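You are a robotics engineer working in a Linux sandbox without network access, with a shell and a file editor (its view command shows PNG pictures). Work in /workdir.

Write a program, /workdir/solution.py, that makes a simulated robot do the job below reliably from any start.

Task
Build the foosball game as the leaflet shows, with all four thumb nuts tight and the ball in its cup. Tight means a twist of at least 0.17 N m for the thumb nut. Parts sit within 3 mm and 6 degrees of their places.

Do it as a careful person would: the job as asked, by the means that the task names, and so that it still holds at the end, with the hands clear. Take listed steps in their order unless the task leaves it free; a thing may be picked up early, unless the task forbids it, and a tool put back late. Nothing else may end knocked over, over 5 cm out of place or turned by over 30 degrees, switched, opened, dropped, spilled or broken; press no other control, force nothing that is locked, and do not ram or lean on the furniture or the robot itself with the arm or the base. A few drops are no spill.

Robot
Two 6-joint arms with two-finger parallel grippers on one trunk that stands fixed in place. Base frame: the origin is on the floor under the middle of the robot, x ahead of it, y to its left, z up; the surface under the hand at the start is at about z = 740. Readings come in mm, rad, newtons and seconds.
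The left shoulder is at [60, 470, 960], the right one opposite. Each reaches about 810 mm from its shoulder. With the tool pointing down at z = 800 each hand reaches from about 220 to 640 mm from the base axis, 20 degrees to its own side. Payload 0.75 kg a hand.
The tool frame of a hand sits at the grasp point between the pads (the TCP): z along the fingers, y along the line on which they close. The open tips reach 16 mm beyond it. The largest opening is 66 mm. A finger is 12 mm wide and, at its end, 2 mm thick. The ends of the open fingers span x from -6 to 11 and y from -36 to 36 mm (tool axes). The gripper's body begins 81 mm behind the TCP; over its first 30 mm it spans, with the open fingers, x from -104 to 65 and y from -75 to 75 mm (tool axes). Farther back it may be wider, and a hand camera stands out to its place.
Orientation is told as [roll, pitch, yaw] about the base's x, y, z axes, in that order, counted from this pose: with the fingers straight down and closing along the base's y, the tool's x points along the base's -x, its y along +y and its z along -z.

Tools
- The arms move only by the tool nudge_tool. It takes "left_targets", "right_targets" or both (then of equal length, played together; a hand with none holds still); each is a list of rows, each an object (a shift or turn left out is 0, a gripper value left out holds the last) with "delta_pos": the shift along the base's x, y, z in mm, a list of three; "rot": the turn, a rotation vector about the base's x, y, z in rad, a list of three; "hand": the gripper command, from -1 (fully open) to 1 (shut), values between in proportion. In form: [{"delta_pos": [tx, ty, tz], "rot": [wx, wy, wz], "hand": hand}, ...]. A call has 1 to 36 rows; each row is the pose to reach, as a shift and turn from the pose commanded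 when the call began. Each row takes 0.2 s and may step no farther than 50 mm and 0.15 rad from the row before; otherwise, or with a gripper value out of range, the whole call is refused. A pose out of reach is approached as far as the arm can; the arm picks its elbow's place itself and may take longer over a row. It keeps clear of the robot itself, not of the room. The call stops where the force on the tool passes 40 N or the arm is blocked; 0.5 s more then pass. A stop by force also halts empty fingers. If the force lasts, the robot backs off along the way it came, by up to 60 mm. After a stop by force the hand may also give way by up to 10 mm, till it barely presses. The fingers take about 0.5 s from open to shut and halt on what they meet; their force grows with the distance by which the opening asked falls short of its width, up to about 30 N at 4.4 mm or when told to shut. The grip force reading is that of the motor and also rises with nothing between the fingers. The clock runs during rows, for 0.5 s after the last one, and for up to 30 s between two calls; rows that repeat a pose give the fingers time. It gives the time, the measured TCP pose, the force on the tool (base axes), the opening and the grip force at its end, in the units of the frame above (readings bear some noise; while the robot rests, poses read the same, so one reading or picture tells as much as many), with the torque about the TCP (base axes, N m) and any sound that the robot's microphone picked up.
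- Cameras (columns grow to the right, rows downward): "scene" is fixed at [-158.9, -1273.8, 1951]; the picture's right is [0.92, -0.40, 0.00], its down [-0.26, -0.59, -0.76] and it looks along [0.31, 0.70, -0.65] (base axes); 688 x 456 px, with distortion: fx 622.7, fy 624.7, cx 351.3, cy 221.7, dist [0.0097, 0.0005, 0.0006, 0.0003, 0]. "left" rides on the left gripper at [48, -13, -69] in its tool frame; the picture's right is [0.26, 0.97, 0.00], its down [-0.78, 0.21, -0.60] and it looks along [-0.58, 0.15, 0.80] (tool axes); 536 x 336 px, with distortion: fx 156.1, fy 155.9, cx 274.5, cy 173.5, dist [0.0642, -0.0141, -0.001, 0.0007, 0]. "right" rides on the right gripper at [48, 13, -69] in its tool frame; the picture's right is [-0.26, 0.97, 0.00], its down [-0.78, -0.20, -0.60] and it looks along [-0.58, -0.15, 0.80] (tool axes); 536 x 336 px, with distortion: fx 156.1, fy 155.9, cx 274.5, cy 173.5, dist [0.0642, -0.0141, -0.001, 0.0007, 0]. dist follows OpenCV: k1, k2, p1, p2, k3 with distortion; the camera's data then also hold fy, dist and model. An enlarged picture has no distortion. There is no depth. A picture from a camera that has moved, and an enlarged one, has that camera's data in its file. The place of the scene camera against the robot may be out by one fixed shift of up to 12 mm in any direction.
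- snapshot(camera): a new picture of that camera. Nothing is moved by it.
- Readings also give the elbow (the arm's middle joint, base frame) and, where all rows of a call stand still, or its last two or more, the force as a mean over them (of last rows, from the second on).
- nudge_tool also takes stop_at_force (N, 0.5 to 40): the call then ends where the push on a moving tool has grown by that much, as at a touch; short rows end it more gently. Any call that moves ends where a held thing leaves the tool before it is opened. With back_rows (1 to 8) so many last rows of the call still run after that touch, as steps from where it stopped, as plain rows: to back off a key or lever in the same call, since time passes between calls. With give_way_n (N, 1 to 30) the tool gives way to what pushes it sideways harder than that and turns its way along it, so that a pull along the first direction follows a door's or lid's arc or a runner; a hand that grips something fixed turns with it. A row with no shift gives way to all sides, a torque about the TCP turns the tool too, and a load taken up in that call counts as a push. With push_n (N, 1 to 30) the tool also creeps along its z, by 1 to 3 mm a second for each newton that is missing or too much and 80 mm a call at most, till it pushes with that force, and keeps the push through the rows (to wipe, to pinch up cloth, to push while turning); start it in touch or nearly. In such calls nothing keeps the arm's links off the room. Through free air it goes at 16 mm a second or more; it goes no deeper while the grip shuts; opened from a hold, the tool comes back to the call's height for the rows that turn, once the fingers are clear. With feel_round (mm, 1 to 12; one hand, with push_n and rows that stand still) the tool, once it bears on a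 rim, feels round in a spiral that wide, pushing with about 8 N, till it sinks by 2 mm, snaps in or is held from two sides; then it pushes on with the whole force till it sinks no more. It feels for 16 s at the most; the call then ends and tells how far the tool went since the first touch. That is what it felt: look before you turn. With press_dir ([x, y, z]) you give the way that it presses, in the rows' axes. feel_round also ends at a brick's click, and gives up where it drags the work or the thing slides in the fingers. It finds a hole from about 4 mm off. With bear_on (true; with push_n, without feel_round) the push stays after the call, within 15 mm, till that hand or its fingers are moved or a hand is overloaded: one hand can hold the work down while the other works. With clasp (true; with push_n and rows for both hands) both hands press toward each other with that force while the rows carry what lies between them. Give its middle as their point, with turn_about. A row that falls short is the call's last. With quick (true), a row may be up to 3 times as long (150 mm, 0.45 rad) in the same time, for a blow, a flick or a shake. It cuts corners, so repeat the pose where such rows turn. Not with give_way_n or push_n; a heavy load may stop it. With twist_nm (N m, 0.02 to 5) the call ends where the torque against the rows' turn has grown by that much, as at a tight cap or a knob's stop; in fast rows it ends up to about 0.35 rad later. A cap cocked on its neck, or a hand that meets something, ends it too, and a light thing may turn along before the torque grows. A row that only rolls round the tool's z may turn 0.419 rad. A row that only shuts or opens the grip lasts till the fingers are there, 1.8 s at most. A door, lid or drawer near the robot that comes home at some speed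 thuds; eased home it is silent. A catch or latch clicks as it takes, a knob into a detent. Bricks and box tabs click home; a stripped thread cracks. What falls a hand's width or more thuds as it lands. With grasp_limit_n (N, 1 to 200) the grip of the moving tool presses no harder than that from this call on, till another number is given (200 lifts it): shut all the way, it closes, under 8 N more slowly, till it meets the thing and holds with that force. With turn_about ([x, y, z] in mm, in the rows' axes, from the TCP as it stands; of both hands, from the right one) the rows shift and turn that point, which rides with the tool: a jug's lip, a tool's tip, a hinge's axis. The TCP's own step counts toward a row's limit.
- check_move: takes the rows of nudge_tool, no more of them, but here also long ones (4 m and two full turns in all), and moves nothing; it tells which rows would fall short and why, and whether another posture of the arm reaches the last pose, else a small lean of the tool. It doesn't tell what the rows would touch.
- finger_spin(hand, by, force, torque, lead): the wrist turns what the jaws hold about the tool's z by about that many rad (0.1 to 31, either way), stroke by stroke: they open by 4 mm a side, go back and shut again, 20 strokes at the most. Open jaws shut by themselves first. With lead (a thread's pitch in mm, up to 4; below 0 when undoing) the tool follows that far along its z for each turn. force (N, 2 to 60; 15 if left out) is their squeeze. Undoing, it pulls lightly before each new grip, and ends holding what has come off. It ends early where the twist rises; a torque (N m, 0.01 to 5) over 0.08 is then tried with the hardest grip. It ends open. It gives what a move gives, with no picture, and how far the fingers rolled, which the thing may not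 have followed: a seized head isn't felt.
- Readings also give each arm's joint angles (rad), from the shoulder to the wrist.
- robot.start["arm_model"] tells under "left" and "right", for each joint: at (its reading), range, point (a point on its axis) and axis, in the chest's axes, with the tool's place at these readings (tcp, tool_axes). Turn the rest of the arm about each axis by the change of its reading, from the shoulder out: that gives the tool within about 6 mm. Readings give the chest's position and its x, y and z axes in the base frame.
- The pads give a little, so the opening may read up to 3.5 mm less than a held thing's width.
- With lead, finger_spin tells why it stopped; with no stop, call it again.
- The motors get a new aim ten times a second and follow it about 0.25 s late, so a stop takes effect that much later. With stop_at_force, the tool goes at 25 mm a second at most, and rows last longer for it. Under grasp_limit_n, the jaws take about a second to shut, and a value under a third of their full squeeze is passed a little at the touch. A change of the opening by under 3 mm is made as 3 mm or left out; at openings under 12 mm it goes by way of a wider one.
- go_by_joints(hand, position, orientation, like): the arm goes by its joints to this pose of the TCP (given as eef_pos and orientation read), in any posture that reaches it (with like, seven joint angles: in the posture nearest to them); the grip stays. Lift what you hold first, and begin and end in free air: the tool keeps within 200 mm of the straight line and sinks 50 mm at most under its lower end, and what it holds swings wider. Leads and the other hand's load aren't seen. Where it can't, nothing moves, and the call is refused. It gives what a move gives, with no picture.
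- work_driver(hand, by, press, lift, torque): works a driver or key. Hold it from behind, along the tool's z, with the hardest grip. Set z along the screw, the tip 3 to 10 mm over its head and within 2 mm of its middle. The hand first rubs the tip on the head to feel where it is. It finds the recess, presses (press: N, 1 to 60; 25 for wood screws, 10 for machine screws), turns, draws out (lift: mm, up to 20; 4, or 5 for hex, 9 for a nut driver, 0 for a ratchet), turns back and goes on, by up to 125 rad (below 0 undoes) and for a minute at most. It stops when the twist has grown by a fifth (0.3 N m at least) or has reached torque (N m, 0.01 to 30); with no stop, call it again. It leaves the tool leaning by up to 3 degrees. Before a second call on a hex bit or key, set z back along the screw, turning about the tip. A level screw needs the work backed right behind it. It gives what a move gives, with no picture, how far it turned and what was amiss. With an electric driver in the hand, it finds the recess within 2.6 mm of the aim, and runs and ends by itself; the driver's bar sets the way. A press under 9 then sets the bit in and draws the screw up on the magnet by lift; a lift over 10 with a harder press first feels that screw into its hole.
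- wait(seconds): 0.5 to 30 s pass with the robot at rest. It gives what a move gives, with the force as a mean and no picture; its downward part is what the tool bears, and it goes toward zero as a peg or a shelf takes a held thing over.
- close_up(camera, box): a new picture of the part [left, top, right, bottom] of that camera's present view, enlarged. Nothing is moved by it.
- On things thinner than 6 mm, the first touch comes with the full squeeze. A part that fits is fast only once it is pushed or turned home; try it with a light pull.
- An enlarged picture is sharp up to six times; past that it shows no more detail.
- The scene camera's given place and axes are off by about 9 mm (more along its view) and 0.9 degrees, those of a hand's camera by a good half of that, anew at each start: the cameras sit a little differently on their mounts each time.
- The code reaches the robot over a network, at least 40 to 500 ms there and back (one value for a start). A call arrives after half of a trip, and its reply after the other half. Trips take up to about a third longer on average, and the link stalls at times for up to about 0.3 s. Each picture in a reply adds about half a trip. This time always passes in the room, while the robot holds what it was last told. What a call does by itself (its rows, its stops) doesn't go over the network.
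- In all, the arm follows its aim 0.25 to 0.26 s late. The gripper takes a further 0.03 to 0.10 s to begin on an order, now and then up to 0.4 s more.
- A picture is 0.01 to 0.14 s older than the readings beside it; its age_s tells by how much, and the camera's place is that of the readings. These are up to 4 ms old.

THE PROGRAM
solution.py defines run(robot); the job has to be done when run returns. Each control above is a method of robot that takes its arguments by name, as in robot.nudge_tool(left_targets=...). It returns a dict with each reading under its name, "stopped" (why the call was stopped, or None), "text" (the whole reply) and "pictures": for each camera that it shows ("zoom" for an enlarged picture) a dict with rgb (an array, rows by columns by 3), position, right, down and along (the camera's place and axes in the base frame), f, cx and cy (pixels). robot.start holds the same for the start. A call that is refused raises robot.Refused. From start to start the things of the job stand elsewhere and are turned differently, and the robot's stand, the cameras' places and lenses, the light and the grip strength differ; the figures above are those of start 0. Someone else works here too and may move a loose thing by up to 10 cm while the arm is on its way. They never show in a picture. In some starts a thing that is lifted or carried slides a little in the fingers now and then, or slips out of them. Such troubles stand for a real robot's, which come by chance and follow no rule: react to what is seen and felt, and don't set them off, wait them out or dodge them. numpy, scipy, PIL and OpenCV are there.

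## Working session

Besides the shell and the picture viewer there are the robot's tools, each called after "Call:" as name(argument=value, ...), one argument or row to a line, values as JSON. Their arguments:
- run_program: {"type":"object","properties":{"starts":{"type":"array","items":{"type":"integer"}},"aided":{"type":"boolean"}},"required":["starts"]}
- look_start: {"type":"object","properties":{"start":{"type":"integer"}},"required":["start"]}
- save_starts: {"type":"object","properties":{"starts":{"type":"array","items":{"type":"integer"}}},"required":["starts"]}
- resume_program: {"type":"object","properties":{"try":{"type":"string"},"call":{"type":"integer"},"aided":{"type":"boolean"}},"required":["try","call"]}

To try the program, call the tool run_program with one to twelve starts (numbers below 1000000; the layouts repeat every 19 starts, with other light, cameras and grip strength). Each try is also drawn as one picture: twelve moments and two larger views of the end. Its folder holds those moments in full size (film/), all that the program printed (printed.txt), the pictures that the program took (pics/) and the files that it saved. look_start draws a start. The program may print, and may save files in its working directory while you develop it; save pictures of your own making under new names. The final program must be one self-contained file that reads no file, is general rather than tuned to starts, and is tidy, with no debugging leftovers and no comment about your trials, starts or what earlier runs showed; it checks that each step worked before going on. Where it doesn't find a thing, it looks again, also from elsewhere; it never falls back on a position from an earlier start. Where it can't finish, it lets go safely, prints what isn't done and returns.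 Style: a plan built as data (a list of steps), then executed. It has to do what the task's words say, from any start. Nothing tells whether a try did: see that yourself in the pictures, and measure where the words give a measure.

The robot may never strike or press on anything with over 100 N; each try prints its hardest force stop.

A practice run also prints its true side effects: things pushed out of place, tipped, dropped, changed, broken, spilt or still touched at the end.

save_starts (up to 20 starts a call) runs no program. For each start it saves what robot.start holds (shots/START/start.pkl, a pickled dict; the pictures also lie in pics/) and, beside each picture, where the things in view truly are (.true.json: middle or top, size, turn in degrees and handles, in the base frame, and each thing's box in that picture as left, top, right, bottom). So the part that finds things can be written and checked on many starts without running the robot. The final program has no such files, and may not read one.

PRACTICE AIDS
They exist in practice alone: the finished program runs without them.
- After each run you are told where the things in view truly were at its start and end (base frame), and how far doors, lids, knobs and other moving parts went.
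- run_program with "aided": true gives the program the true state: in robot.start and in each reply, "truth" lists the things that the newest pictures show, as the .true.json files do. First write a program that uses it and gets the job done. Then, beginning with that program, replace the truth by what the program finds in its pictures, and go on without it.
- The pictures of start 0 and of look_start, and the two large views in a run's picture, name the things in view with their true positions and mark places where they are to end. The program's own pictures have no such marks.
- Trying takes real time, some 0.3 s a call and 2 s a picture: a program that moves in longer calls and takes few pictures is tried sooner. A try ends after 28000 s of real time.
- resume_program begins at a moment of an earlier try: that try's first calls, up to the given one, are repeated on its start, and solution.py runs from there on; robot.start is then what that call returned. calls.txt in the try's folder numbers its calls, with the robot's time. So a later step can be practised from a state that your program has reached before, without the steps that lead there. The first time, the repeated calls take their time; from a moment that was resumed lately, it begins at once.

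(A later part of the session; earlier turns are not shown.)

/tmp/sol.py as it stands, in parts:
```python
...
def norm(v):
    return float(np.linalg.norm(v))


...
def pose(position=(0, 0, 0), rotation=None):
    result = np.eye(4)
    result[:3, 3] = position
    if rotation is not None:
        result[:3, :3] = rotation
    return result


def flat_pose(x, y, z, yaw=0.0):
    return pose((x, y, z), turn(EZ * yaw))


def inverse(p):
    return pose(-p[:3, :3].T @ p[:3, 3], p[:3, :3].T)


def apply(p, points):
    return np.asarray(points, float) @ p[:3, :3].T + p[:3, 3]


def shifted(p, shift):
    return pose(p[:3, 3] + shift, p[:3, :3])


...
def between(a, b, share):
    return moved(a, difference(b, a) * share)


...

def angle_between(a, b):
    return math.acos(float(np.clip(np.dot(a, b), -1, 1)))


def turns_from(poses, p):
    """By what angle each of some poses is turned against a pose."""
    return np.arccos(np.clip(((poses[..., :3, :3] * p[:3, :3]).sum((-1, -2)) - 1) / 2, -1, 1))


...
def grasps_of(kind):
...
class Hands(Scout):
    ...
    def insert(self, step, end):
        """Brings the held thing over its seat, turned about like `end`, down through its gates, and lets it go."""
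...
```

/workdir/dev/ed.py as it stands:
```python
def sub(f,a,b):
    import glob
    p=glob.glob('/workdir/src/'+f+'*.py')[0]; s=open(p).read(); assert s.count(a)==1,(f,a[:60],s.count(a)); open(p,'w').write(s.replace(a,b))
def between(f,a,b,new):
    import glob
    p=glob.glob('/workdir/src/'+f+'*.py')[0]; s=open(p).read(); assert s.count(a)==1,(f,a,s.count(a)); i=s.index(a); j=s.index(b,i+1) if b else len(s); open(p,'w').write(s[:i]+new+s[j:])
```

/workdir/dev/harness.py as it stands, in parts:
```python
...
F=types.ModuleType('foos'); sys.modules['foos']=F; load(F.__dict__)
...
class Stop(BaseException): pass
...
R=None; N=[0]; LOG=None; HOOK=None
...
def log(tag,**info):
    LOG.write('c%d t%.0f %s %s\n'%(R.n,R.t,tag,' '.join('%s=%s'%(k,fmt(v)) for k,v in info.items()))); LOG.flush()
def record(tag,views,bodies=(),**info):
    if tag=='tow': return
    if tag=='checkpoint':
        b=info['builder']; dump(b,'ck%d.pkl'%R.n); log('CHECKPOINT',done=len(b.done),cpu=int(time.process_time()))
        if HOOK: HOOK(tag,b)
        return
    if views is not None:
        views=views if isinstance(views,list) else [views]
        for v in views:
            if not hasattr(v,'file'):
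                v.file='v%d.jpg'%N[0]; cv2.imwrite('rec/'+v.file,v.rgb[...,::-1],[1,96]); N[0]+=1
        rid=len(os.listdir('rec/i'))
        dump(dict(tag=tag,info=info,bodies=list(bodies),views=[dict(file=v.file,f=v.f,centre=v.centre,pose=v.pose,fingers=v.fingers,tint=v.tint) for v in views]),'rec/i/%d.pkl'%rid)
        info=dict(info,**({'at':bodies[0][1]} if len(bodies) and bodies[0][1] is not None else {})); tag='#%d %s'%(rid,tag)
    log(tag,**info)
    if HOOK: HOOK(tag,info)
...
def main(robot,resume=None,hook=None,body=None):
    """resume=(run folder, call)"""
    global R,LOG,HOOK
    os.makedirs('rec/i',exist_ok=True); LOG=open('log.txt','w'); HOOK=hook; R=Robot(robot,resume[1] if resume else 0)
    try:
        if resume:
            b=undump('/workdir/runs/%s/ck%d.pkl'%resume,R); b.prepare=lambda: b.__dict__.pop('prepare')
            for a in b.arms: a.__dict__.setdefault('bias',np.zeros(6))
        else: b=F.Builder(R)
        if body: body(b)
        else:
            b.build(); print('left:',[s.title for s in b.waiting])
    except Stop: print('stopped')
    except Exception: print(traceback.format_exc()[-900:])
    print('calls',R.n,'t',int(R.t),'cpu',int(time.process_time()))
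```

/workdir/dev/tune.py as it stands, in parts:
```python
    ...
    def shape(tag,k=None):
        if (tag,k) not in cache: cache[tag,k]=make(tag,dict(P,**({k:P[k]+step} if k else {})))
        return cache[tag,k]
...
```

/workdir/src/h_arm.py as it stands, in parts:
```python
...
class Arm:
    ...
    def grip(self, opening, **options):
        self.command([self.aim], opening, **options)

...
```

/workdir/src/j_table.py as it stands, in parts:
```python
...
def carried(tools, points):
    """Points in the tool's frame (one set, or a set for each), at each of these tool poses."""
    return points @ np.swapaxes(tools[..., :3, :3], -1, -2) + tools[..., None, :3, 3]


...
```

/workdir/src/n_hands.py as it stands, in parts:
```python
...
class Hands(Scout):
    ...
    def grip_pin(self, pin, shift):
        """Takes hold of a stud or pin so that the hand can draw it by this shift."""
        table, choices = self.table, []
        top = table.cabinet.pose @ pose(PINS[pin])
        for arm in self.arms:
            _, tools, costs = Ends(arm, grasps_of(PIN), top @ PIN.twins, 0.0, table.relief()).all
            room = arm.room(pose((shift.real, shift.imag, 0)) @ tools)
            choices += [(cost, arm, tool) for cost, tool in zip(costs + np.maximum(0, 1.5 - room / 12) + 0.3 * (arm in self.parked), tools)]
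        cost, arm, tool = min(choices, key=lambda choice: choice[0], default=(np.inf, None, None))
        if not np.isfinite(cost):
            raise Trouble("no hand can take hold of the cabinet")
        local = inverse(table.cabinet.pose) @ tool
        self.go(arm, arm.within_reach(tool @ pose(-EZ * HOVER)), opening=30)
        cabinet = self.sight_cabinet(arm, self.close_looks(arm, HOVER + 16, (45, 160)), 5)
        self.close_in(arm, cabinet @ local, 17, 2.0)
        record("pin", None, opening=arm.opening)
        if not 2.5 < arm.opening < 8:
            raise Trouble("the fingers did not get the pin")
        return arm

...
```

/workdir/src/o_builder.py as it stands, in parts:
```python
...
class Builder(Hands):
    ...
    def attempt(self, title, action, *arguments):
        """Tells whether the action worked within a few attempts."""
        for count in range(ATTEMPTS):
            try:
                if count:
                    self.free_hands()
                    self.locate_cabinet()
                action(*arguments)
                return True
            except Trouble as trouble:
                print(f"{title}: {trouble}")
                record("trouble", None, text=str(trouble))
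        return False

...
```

```bash
cd /workdir; python3 - <<'E'
import sys; sys.path.insert(0,'dev')
from ed import *
between('a','def angle_between(a, b):','def turns_from','')
p='dev/harness.py'; s=open(p).read()
s=s.replace('''        b=info['builder']; dump''','''        b=info['builder']; judge(b); dump''')
s=s.replace('''def record(tag''','''AIDED=[False]
def judge(b,final=False):
    """true offsets of the seated parts"""
    if not AIDED[0]: return
    T=R.snapshot(camera='scene').get('truth'); T=T['things'] if isinstance(T,dict) else T
    cab=[t for t in T if 'cabinet' in t['name']]
    if not cab: return
    c=F.flat_pose(*cab[0]['centre'][:2],740,cab[0]['yaw']*F.DEG)@F.pose((0,13.4,0)); out=[]
    for step in b.table.seated:
        want=F.apply(step.seat,step.kind.shape.middle); name={'rail':'side rail','ball':'yellow ball'}.get(step.kind.name,step.kind.name)
        ts=[(F.apply(F.inverse(c),t['centre'])-want,t) for t in T if t['name']==name]
        if not ts: continue
        d,t=min(ts,key=lambda x:np.linalg.norm(x[0]))
        if np.abs(d).max()>2.2 or t.get('tilt',0)>2: out.append('%s %s t%s'%(step.title,np.rint(d).astype(int).tolist(),t.get('tilt')))
    log('TRUTH',off='; '.join(out))
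    if final: print('off:','; '.join(out))
def record(tag''')
s=s.replace('''    try:
        if resume:''','''    AIDED[0]='truth' in robot.start; b=None
    try:
        if resume:''')
s=s.replace('''    print('calls',R.n''','''    if b is not None: judge(b,True); print('done',len(b.done))
    print('calls',R.n''')
open(p,'w').write(s)
E
sed -i 's/print(f"{title}: {trouble}")/print(f"{title}: {trouble}")/' src/o_builder.py
cat > dev/stub.py <<'E'
import sys; sys.path.insert(0,'/workdir/dev')
import harness as H, builtins
H.F.print=lambda t: builtins.print(t.replace('; the commanded pose is now the measured one','').replace('stopped in row','row')[:110])
def hook(tag,x):
    if tag=='trouble':
        hook.n=getattr(hook,'n',0)+1
        if hook.n>=8: raise H.Stop()
def run(robot): H.main(robot,hook=hook)
E
cp dev/stub.py solution.py; python3 dev/build.py /tmp/sol.py; cat dev/t_plan.py; OMP_NUM_THREADS=1 python3 - <<'E'
import sys; sys.path.insert(0,'dev')
from harness import *
g=F.grasps_of(F.PIN); print(len(g.tools), sorted(set((round(float(np.degrees(np.arccos(-t[2,2])))),round(float(F.apply(t,F.PAD)[2]),1)) for t in g.tools)))
E
```

```text
unused const PARTS
2581 lines, longest 140
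"""plans the whole job on true layouts, without physics"""
exec(open('/workdir/dev/env.py').read()); exec(open('/workdir/dev/tpose.py').read())
from truth import things
G=[]
def record(tag,v,**k): G.append((tag,k))
KIND={k.name:k for k in PARTS}; KIND['side rail']=RAIL; KIND['yellow ball']=BALL
BOARDS={0:((398,-331,0),(391,300,0),(656,-58,-3)),1:((448,-279,0),(466,358,-1),(680,38,1)),3:((454,-330,0),(448,302,18),(686,-65,0)),4:((451,-329,0),(442,284,0),(708,4,2)),
 6:((400,-283,0),(382,349,-5),(657,58,-2)),9:((547,-332,0),(561,319,2),(806,-29,0)),10:((500,-379,0),(491,254,-3),(757,-143,-2)),12:((558,-174,0),(556,478,0),(808,91,0))}
def world(k):
    TT=things(k); c=[t for t in TT if 'cabinet' in t['name']][0]
    T=Table(flat_pose(*c['centre'][:2],740,c['yaw']*DEG)@pose((0,13.4,0)))
    for t in TT:
        if t['name'] not in KIND: continue
        kind=KIND[t['name']]; R=turn(EZ*(t['yaw']*DEG+(math.pi/2 if 'rod' in t['name'] or 'bar' in t['name'] else 0)))
        if kind is NUT and t['tilt']>30: R=R@turn(EY*t['tilt']*DEG)
        P=pose(np.array(t['centre'])-R@kind.shape.middle,R); low=apply(P,kind.shape.corners)[:,2].min()
        T.loose.append(Thing(kind,shifted(P,EZ*max(0,740-low))))
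    if k in BOARDS: T.fixtures=[Thing(kind,flat_pose(x,y,740,a*DEG)) for kind,(x,y,a) in zip((TRAY,RACK,LEAFLET),BOARDS[k])]; T.edge=(BOARDS[k][0][0]-210,0)
    for _ in range(1):
        base=Relief([f.body for f in T.fixtures])
        for t in T.loose:
            if 'rod' not in t.kind.name and t.kind is not NUT and t.kind is not BALL: t.pose=shifted(t.pose,EZ*max(0,-base.gap(apply(t.pose,t.kind.shape.corners))))
    class R: start=pickle.load(open(f'/workdir/shots/{k}/start.pkl','rb'))
    return T,[Arm(R,h) for h in('left','right')]
def lean(T): return math.acos(-T[2,2])/DEG
def station(T,arms,needs,log):
    n=0; held=None; rng=np.random.default_rng(1); grips=0
    while n<60:
        G.clear(); pull=plan_tow(T,arms,needs,n>0,held)
        if pull is None: break
        grips+=pull[0]!=held; held=pull[0]; c,y=station_of(T.cabinet.pose); s=pull[1]*min(1,30/abs(pull[1]))
        for _ in range(2): c,y=towed(c,y,flat(PINS[held]),s/2)
        T.move_cabinet(flat_pose(c[0].real,c[0].imag,740,y[0])); n+=1
    if n: log.append('TOW%d/%d>(%d,%d|%d)'%(grips,n,*T.cabinet.pose[:2,3],yaw_of(T.cabinet.pose)/DEG))
if __name__=='__main__':
  for k in map(int,sys.argv[1].split(',')):
    T,arms=world(k); log=['%d (%d,%d|%d)'%(k,*T.cabinet.pose[:2,3],yaw_of(T.cabinet.pose)/DEG)]; waiting=list(PLAN); t0=time.time()
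    while waiting:
        needs={s:Need.to_seat(s,arms,T) for s in waiting}; tight={s:Need.to_tighten(s,arms) for s in waiting if s.screwed}
        here=station_of(T.cabinet.pose)
        step=min((s for s in waiting if s.stage==waiting[0].stage),key=lambda s:needs[s].cost(*here)[0]+(tight[s].cost(*here)[0] if s.screwed else 0))
        first=needs.pop(step); station(T,arms,[first,*needs.values(),*tight.values()],log)
        for n in range(4):
            legs=[plan_leg(arms,t,T.cabinet.pose@step.release,T.relief(t)) for t in T.loose if t.kind is step.kind]; legs=[l for l in legs if l]
            if not legs: log.append('!!NONE '+step.title); leg=None; break
            leg=min(legs,key=lambda l:l.cost); log.append('%s%s%.1f[%d,%d]%s'%(step.kind.name.split()[-1][:4],leg.arm.side[0].upper(),leg.cost,lean(leg.start@leg.grasp),lean(leg.end@leg.grasp),'' if leg.last else '>%d,%d,%d'%tuple(leg.end[:3,3]-EZ*740)))
            leg.thing.pose=leg.end if leg.last else pose(leg.end[:3,3],swing(leg.end[:3,2],EZ)@leg.end[:3,:3])
            if leg.last: break
        t=leg.thing if leg else [t for t in T.loose if t.kind is step.kind][0]
        T.loose.remove(t); t.pose=T.cabinet.pose@step.seat; T.seated[step]=t
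        if step.screwed:
            first=tight.pop(step); station(T,arms,[first,*needs.values(),*tight.values()],log); log.append('t%.1f'%first.cost(*station_of(T.cabinet.pose))[0])
        waiting.remove(step)
    print(' '.join(log),'cpu%d'%(time.time()-t0),flush=True)
50 [(0, -7.7), (0, -6.0), (0, -4.2), (9, -7.6), (9, -5.9), (9, -4.1), (18, -5.8), (18, -4.0), (27, -5.5), (27, -3.7), (36, -5.1), (36, -3.3), (45, -4.7), (45, -2.9)]
```

```bash
cd /workdir; python3 - <<'E'
import sys; sys.path.insert(0,'dev')
from ed import *
sub('n','''            choices += [(cost, arm, tool) for cost, tool in zip(costs + np.maximum(0, 1.5 - room / 12) + 0.3 * (arm in self.parked), tools)]''',
'''            costs = costs + np.maximum(0, 1.5 - room / 12) + 0.3 * (arm in self.parked) + 0.4 * carried(tools, PAD[None])[:, 0, 2]
            choices += [(cost, arm, tool) for cost, tool in zip(costs, tools)]''')
sub('n','''        record("pin", None, opening=arm.opening)
''','''        if arm.opening > 8:
            arm.grip(17)
            arm.dip(shifted(arm.tool, EZ * 2.5))
            arm.grip(0)
        record("pin", None, opening=arm.opening)
''')
E
```

```text
(no output)
```

Call:
run_program(
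  starts=[0,2,6,8,9,12],
  aided=true,
)

```text
start 0: the program ran to its end; ended at 1721 s after 1174 calls; force stops 0; side effects: none; picture: runs/038_start0/film.png
truly, at the start (base frame, mm): foosball cabinet middle [446.0, -6.0, 791.0], turned -179.0 degrees; red keeper rod middle [369.0, 383.0, 787.0], turned -90.0 degrees; blue forward rod middle [403.0, 444.0, 771.0], turned -79.0 degrees; red forward rod middle [369.0, 278.0, 787.0], turned -90.0 degrees; blue keeper rod middle [415.0, 225.0, 787.0], turned 90.0 degrees; side rail middle [468.0, -196.0, 746.0], turned 1.0 degrees; goal middle [378.0, -340.0, 773.0], turned -90.0 degrees; red score bar middle [442.0, -373.0, 760.0], turned 0.0 degrees; side rail middle [400.0, -287.0, 762.0], turned 0.0 degrees; goal middle [378.0, -406.0, 773.0], turned -90.0 degrees; blue score bar middle [488.0, -373.0, 760.0], turned 0.0 degrees; yellow ball middle [535.0, -370.0, 758.0], turned -90.0 degrees; thumb nut middle [308.0, -450.0, 750.0], turned -9.0 degrees; thumb nut middle [272.0, -398.0, 756.0], turned -90.0 degrees; thumb nut middle [317.0, -342.0, 756.0], turned -90.0 degrees; thumb nut middle [543.0, -448.0, 751.0], turned 123.0 degrees
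truly, at the end (base frame, mm): foosball cabinet middle [358.0, -107.0, 791.0], turned 179.0 degrees; red keeper rod middle [465.0, -99.0, 803.0], turned 179.0 degrees; blue forward rod middle [394.0, -143.0, 803.0], turned -1.0 degrees; red forward rod middle [322.0, -96.0, 803.0], turned 179.0 degrees; blue keeper rod middle [255.0, -142.0, 803.0], turned -1.0 degrees; side rail middle [359.0, -42.0, 828.0], turned 179.0 degrees; goal middle [509.0, -123.0, 789.0], turned -1.0 degrees; red score bar middle [499.0, -123.0, 834.0], turned -1.0 degrees; side rail middle [357.0, -199.0, 828.0], turned 179.0 degrees; goal middle [206.0, -120.0, 789.0], turned 179.0 degrees; blue score bar middle [216.0, -120.0, 834.0], turned -1.0 degrees; yellow ball middle [357.0, -24.0, 807.0], turned -49.0 degrees; thumb nut middle [428.0, -43.0, 842.0], turned 116.0 degrees; thumb nut middle [288.0, -41.0, 842.0], turned 172.0 degrees; thumb nut middle [427.0, -201.0, 842.0], turned 2.0 degrees; thumb nut middle [287.0, -199.0, 842.0], turned 22.0 degrees
goal at the red end: the goal can't be seated as it is held
red keeper rod: the red keeper rod does not sit in the fingers as it should
red keeper rod: the red keeper rod does not sit in the fingers as it should
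left: []
off: goal at the blue end [0, 2, -1] t0; red forward rod [1, 0, 0] t9; red keeper rod [-2, 1, 0] t9; blue keeper rod [-3, -1, 0] t9; blue forward rod [-2, -2, 0] t9; ball in its cup [2, 2, 2] t10
done 15
calls 1174 t 1720 cpu 196

start 2: the program ran to its end; ended at 2194 s after 1578 calls; force stops 0; side effects: none; picture: runs/038_start2/film.png
truly, at the start (base frame, mm): foosball cabinet middle [456.0, 30.0, 791.0], turned 175.0 degrees; red keeper rod middle [356.0, 433.0, 787.0], turned -79.0 degrees; blue forward rod middle [411.0, 390.0, 787.0], turned 101.0 degrees; red forward rod middle [376.0, 330.0, 787.0], turned -79.0 degrees; blue keeper rod middle [431.0, 287.0, 787.0], turned 101.0 degrees; side rail middle [408.0, -173.0, 762.0], turned -6.0 degrees; goal middle [376.0, -267.0, 773.0], turned -96.0 degrees; red score bar middle [435.0, -307.0, 760.0], turned -6.0 degrees; side rail middle [403.0, -217.0, 762.0], turned -6.0 degrees; goal middle [368.0, -333.0, 773.0], turned -96.0 degrees; blue score bar middle [481.0, -312.0, 760.0], turned -6.0 degrees; yellow ball middle [528.0, -315.0, 758.0], turned -97.0 degrees; thumb nut middle [270.0, -257.0, 756.0], turned -96.0 degrees; thumb nut middle [260.0, -327.0, 756.0], turned 5.0 degrees; thumb nut middle [277.0, -390.0, 748.0], turned 0.0 degrees; thumb nut middle [308.0, -318.0, 756.0], turned -96.0 degrees
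truly, at the end (base frame, mm): foosball cabinet middle [392.0, 15.0, 791.0], turned -98.0 degrees; red keeper rod middle [399.0, 122.0, 803.0], turned -98.0 degrees; blue forward rod middle [432.0, 43.0, 803.0], turned 82.0 degrees; red forward rod middle [381.0, -20.0, 803.0], turned -98.0 degrees; blue keeper rod middle [407.0, -90.0, 803.0], turned 82.0 degrees; side rail middle [327.0, 25.0, 828.0], turned 82.0 degrees; goal middle [384.0, -137.0, 789.0], turned -98.0 degrees; red score bar middle [221.0, 75.0, 752.0], turned -165.0 degrees; side rail middle [483.0, 3.0, 828.0], turned -98.0 degrees; goal middle [426.0, 164.0, 789.0], turned 82.0 degrees; blue score bar middle [386.0, -126.0, 834.0], turned -98.0 degrees; yellow ball middle [528.0, -315.0, 758.0], turned -97.0 degrees; thumb nut middle [318.0, -45.0, 842.0], turned -74.0 degrees; thumb nut middle [493.0, 72.0, 842.0], turned 162.0 degrees; thumb nut middle [336.0, 93.0, 842.0], turned -176.0 degrees; thumb nut middle [474.0, -66.0, 842.0], turned 132.0 degrees
red score bar: no hand can bring a red score bar to its seat
red score bar: no hand can bring a red score bar to its seat
red score bar: no hand can bring a red score bar to its seat
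red score bar: the left hand is not near its aim
red score bar: the left hand is not near its aim
red score bar: the left hand is not near its aim
red score bar: the red score bar is not where it was
left: ['red score bar', 'ball in its cup']
off: red forward rod [1, 5, 0] t9; red keeper rod [-2, 3, 0] t9; blue keeper rod [-3, -8, 0] t9; blue forward rod [2, -2, 0] t9
done 13
calls 1578 t 2193 cpu 287

start 6: the program ran to its end; ended at 1891 s after 1275 calls; force stops 0; side effects: none; picture: runs/038_start6/film.png
truly, at the start (base frame, mm): foosball cabinet middle [439.0, 52.0, 791.0], turned 8.0 degrees; red keeper rod middle [366.0, 433.0, 787.0], turned -96.0 degrees; blue forward rod middle [407.0, 375.0, 787.0], turned 84.0 degrees; red forward rod middle [356.0, 328.0, 787.0], turned -96.0 degrees; blue keeper rod middle [397.0, 271.0, 787.0], turned 84.0 degrees; side rail middle [424.0, -192.0, 762.0], turned 179.0 degrees; goal middle [378.0, -290.0, 773.0], turned -90.0 degrees; red score bar middle [442.0, -323.0, 760.0], turned 0.0 degrees; side rail middle [400.0, -237.0, 762.0], turned 0.0 degrees; goal middle [391.0, -410.0, 770.0], turned 165.0 degrees; blue score bar middle [526.0, -351.0, 760.0], turned 78.0 degrees; yellow ball middle [531.0, -404.0, 749.0], turned -42.0 degrees; thumb nut middle [296.0, -284.0, 756.0], turned 31.0 degrees; thumb nut middle [272.0, -348.0, 756.0], turned -90.0 degrees; thumb nut middle [360.0, -336.0, 756.0], turned -50.0 degrees; thumb nut middle [331.0, -388.0, 756.0], turned 48.0 degrees
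truly, at the end (base frame, mm): foosball cabinet middle [361.0, -9.0, 791.0], turned -1.0 degrees; red keeper rod middle [255.0, -15.0, 803.0], turned -1.0 degrees; blue forward rod middle [329.0, 28.0, 803.0], turned 179.0 degrees; red forward rod middle [398.0, -21.0, 803.0], turned -1.0 degrees; blue keeper rod middle [469.0, 25.0, 803.0], turned 179.0 degrees; side rail middle [363.0, 83.0, 828.0], turned -1.0 degrees; goal middle [514.0, 1.0, 789.0], turned -1.0 degrees; red score bar middle [220.0, 8.0, 834.0], turned -1.0 degrees; side rail middle [360.0, -74.0, 828.0], turned -1.0 degrees; goal middle [210.0, 9.0, 789.0], turned 179.0 degrees; blue score bar middle [503.0, 2.0, 834.0], turned -1.0 degrees; yellow ball middle [358.0, -94.0, 807.0], turned 135.0 degrees; thumb nut middle [290.0, -73.0, 842.0], turned 158.0 degrees; thumb nut middle [430.0, -76.0, 842.0], turned -42.0 degrees; thumb nut middle [293.0, 85.0, 842.0], turned 141.0 degrees; thumb nut middle [433.0, 82.0, 842.0], turned 143.0 degrees
goal at the red end: the goal is not as it was
goal at the red end: the goal is not where it was
goal at the blue end: the goal can't be seated as it is held
goal at the blue end: the goal can't be seated as it is held
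goal at the blue end: the goal can't be seated as it is held
rail on the plain side: the rail is not as it was
ball in its cup: the ball is not in its seat
left: []
off: red keeper rod [-1, 3, 0] t9; red forward rod [2, -1, 0] t9; blue forward rod [2, -1, 0] t9; blue keeper rod [2, -2, 0] t9; ball in its cup [-2, 0, 2] t49
done 15
calls 1275 t 1890 cpu 247

start 8: the program ran to its end; ended at 2274 s after 1460 calls; force stops 0; side effects: mg parts board is still touched; picture: runs/038_start8/film.png
truly, at the start (base frame, mm): foosball cabinet middle [446.0, -68.0, 791.0], turned -95.0 degrees; red keeper rod middle [375.0, 348.0, 787.0], turned -92.0 degrees; blue forward rod middle [420.0, 293.0, 787.0], turned 88.0 degrees; red forward rod middle [372.0, 243.0, 787.0], turned -92.0 degrees; blue keeper rod middle [417.0, 188.0, 787.0], turned 88.0 degrees; side rail middle [400.0, -293.0, 762.0], turned 0.0 degrees; goal middle [378.0, -390.0, 773.0], turned -90.0 degrees; red score bar middle [442.0, -423.0, 760.0], turned 0.0 degrees; side rail middle [400.0, -337.0, 762.0], turned 0.0 degrees; goal middle [391.0, -482.0, 773.0], turned 134.0 degrees; blue score bar middle [489.0, -478.0, 760.0], turned -173.0 degrees; yellow ball middle [535.0, -420.0, 758.0], turned -90.0 degrees; thumb nut middle [260.0, -408.0, 756.0], turned -68.0 degrees; thumb nut middle [264.0, -503.0, 748.0], turned -154.0 degrees; thumb nut middle [313.0, -500.0, 750.0], turned -74.0 degrees; thumb nut middle [317.0, -418.0, 756.0], turned -33.0 degrees
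truly, at the end (base frame, mm): foosball cabinet middle [416.0, -132.0, 791.0], turned -19.0 degrees; red keeper rod middle [316.0, -106.0, 803.0], turned -19.0 degrees; blue forward rod middle [396.0, -85.0, 803.0], turned 161.0 degrees; red forward rod middle [449.0, -150.0, 803.0], turned -18.0 degrees; blue keeper rod middle [532.0, -123.0, 803.0], turned 161.0 degrees; side rail middle [396.0, -194.0, 828.0], turned -19.0 degrees; goal middle [564.0, -168.0, 789.0], turned -19.0 degrees; red score bar middle [286.0, -74.0, 834.0], turned 161.0 degrees; side rail middle [444.0, -44.0, 828.0], turned 162.0 degrees; goal middle [276.0, -71.0, 789.0], turned 161.0 degrees; blue score bar middle [553.0, -164.0, 834.0], turned -19.0 degrees; yellow ball middle [544.0, -433.0, 758.0], turned -85.0 degrees; thumb nut middle [461.0, -216.0, 842.0], turned 40.0 degrees; thumb nut middle [511.0, -67.0, 842.0], turned -87.0 degrees; thumb nut middle [379.0, -22.0, 842.0], turned -38.0 degrees; thumb nut middle [328.0, -172.0, 842.0], turned 50.0 degrees
goal at the red end: the goal is not as it was
goal at the red end: the fingers did not get the goal
goal at the red end: the goal is not in its seat
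red keeper rod: the left arm was stopped: row 5 (left hand): the held thing left the tool
blue keeper rod: the blue keeper rod is not in its seat
rail on the cup's side: the rail would not go in
nut at the red end, plain side: the cabinet is not where it was
ball in its cup: the fingers did not get the ball
stopped
off: goal at the red end [0, -1, -1] t180; red keeper rod [2, 3, 0] t9; red forward rod [2, 4, 0] t9; blue forward rod [1, 1, 0] t9; blue keeper rod [2, 9, 0] t9
done 14
calls 1460 t 2274 cpu 259

start 9: the program ran to its end; ended at 2231 s after 1538 calls; force stops 0; side effects: none; picture: runs/038_start9/film.png
truly, at the start (base frame, mm): foosball cabinet middle [601.0, -65.0, 791.0], turned 174.0 degrees; red keeper rod middle [532.0, 398.0, 787.0], turned -87.0 degrees; blue forward rod middle [581.0, 347.0, 787.0], turned 93.0 degrees; red forward rod middle [537.0, 293.0, 787.0], turned -87.0 degrees; blue keeper rod middle [586.0, 242.0, 787.0], turned 93.0 degrees; side rail middle [490.0, -242.0, 761.0], turned -4.0 degrees; goal middle [528.0, -340.0, 773.0], turned -90.0 degrees; red score bar middle [592.0, -373.0, 760.0], turned 0.0 degrees; side rail middle [550.0, -287.0, 762.0], turned 0.0 degrees; goal middle [525.0, -396.0, 773.0], turned -176.0 degrees; blue score bar middle [667.0, -390.0, 760.0], turned -89.0 degrees; yellow ball middle [687.0, -451.0, 749.0], turned 151.0 degrees; thumb nut middle [425.0, -367.0, 756.0], turned -168.0 degrees; thumb nut middle [453.0, -458.0, 751.0], turned -175.0 degrees; thumb nut middle [504.0, -454.0, 748.0], turned -113.0 degrees; thumb nut middle [467.0, -398.0, 756.0], turned -90.0 degrees
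truly, at the end (base frame, mm): foosball cabinet middle [518.0, -50.0, 791.0], turned -39.0 degrees; red keeper rod middle [435.0, 18.0, 803.0], turned -40.0 degrees; blue forward rod middle [518.0, 3.0, 803.0], turned 141.0 degrees; red forward rod middle [539.0, -77.0, 803.0], turned -40.0 degrees; blue keeper rod middle [625.0, -87.0, 803.0], turned 141.0 degrees; side rail middle [575.0, 21.0, 828.0], turned 141.0 degrees; goal middle [643.0, -136.0, 789.0], turned -39.0 degrees; red score bar middle [418.0, 49.0, 834.0], turned -39.0 degrees; side rail middle [476.0, -100.0, 828.0], turned -39.0 degrees; goal middle [409.0, 57.0, 789.0], turned 141.0 degrees; blue score bar middle [636.0, -129.0, 834.0], turned -39.0 degrees; yellow ball middle [464.0, -115.0, 807.0], turned 148.0 degrees; thumb nut middle [630.0, -23.0, 842.0], turned 32.0 degrees; thumb nut middle [522.0, 65.0, 842.0], turned 161.0 degrees; thumb nut middle [530.0, -146.0, 842.0], turned 97.0 degrees; thumb nut middle [422.0, -57.0, 842.0], turned -147.0 degrees
nut at the red end, cup's side: the cabinet is not where it was
nut at the red end, plain side: the thumb nut is not where it was
nut at the red end, plain side: no hand can bring a thumb nut to its seat
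nut at the red end, plain side: no hand can bring a thumb nut to its seat
nut at the red end, plain side: the fingers did not get the thumb nut
nut at the red end, plain side: the thumb nut is not as it was
red score bar: no hand can bring a red score bar to its seat
left: []
off: red keeper rod [-2, 11, 0] t9; red forward rod [-2, 3, 0] t9; blue forward rod [2, 4, 0] t9; blue keeper rod [1, 1, 0] t9
done 15
calls 1538 t 2230 cpu 332

start 12: the program ran to its end; ended at 1327 s after 794 calls; force stops 0; side effects: none; picture: runs/038_start12/film.png
truly, at the start (base frame, mm): foosball cabinet middle [572.0, 112.0, 791.0], turned -10.0 degrees; red keeper rod middle [528.0, 564.0, 787.0], turned -90.0 degrees; blue forward rod middle [575.0, 511.0, 787.0], turned 90.0 degrees; red forward rod middle [529.0, 459.0, 787.0], turned -90.0 degrees; blue keeper rod middle [576.0, 406.0, 787.0], turned 90.0 degrees; side rail middle [558.0, -83.0, 762.0], turned 1.0 degrees; goal middle [537.0, -181.0, 773.0], turned -89.0 degrees; red score bar middle [601.0, -213.0, 760.0], turned 1.0 degrees; side rail middle [558.0, -127.0, 762.0], turned 1.0 degrees; goal middle [538.0, -247.0, 773.0], turned -89.0 degrees; blue score bar middle [647.0, -212.0, 760.0], turned 1.0 degrees; yellow ball middle [694.0, -209.0, 758.0], turned -89.0 degrees; thumb nut middle [612.0, -304.0, 748.0], turned -1.0 degrees; thumb nut middle [413.0, -304.0, 748.0], turned -124.0 degrees; thumb nut middle [415.0, -213.0, 756.0], turned -150.0 degrees; thumb nut middle [525.0, -299.0, 748.0], turned 95.0 degrees
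truly, at the end (base frame, mm): foosball cabinet middle [442.0, 181.0, 791.0], turned 95.0 degrees; red keeper rod middle [463.0, 76.0, 803.0], turned 95.0 degrees; blue forward rod middle [403.0, 143.0, 803.0], turned -85.0 degrees; red forward rod middle [451.0, 218.0, 803.0], turned 95.0 degrees; blue keeper rod middle [388.0, 283.0, 803.0], turned -85.0 degrees; side rail middle [350.0, 172.0, 828.0], turned -85.0 degrees; goal middle [443.0, 28.0, 789.0], turned -84.0 degrees; red score bar middle [601.0, -213.0, 760.0], turned 1.0 degrees; side rail middle [324.0, 157.0, 827.0], turned 96.0 degrees; goal middle [415.0, 330.0, 789.0], turned 95.0 degrees; blue score bar middle [647.0, -212.0, 760.0], turned 1.0 degrees; yellow ball middle [694.0, -209.0, 758.0], turned -89.0 degrees; thumb nut middle [612.0, -304.0, 748.0], turned -1.0 degrees; thumb nut middle [413.0, -304.0, 748.0], turned -124.0 degrees; thumb nut middle [415.0, -213.0, 756.0], turned -150.0 degrees; thumb nut middle [525.0, -299.0, 748.0], turned 95.0 degrees
rail on the plain side: the rail can't be seated as it is held
rail on the plain side: the rail is not in its seat
rail on the plain side: the rail does not sit in the fingers as it should
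rail on the plain side: the rail is not in its seat
rail on the cup's side: no hand can bring a rail to its seat
rail on the cup's side: no hand can bring a rail to its seat
rail on the cup's side: no hand can bring a rail to its seat
rail on the cup's side: no hand can bring a rail to its seat
stopped
off: red keeper rod [-1, -1, 0] t9; red forward rod [1, -2, 0] t9; blue keeper rod [1, 8, 0] t9; blue forward rod [1, 5, 0] t9; rail on the plain side [-1, 0, 0] t180
done 7
calls 794 t 1326 cpu 218
```

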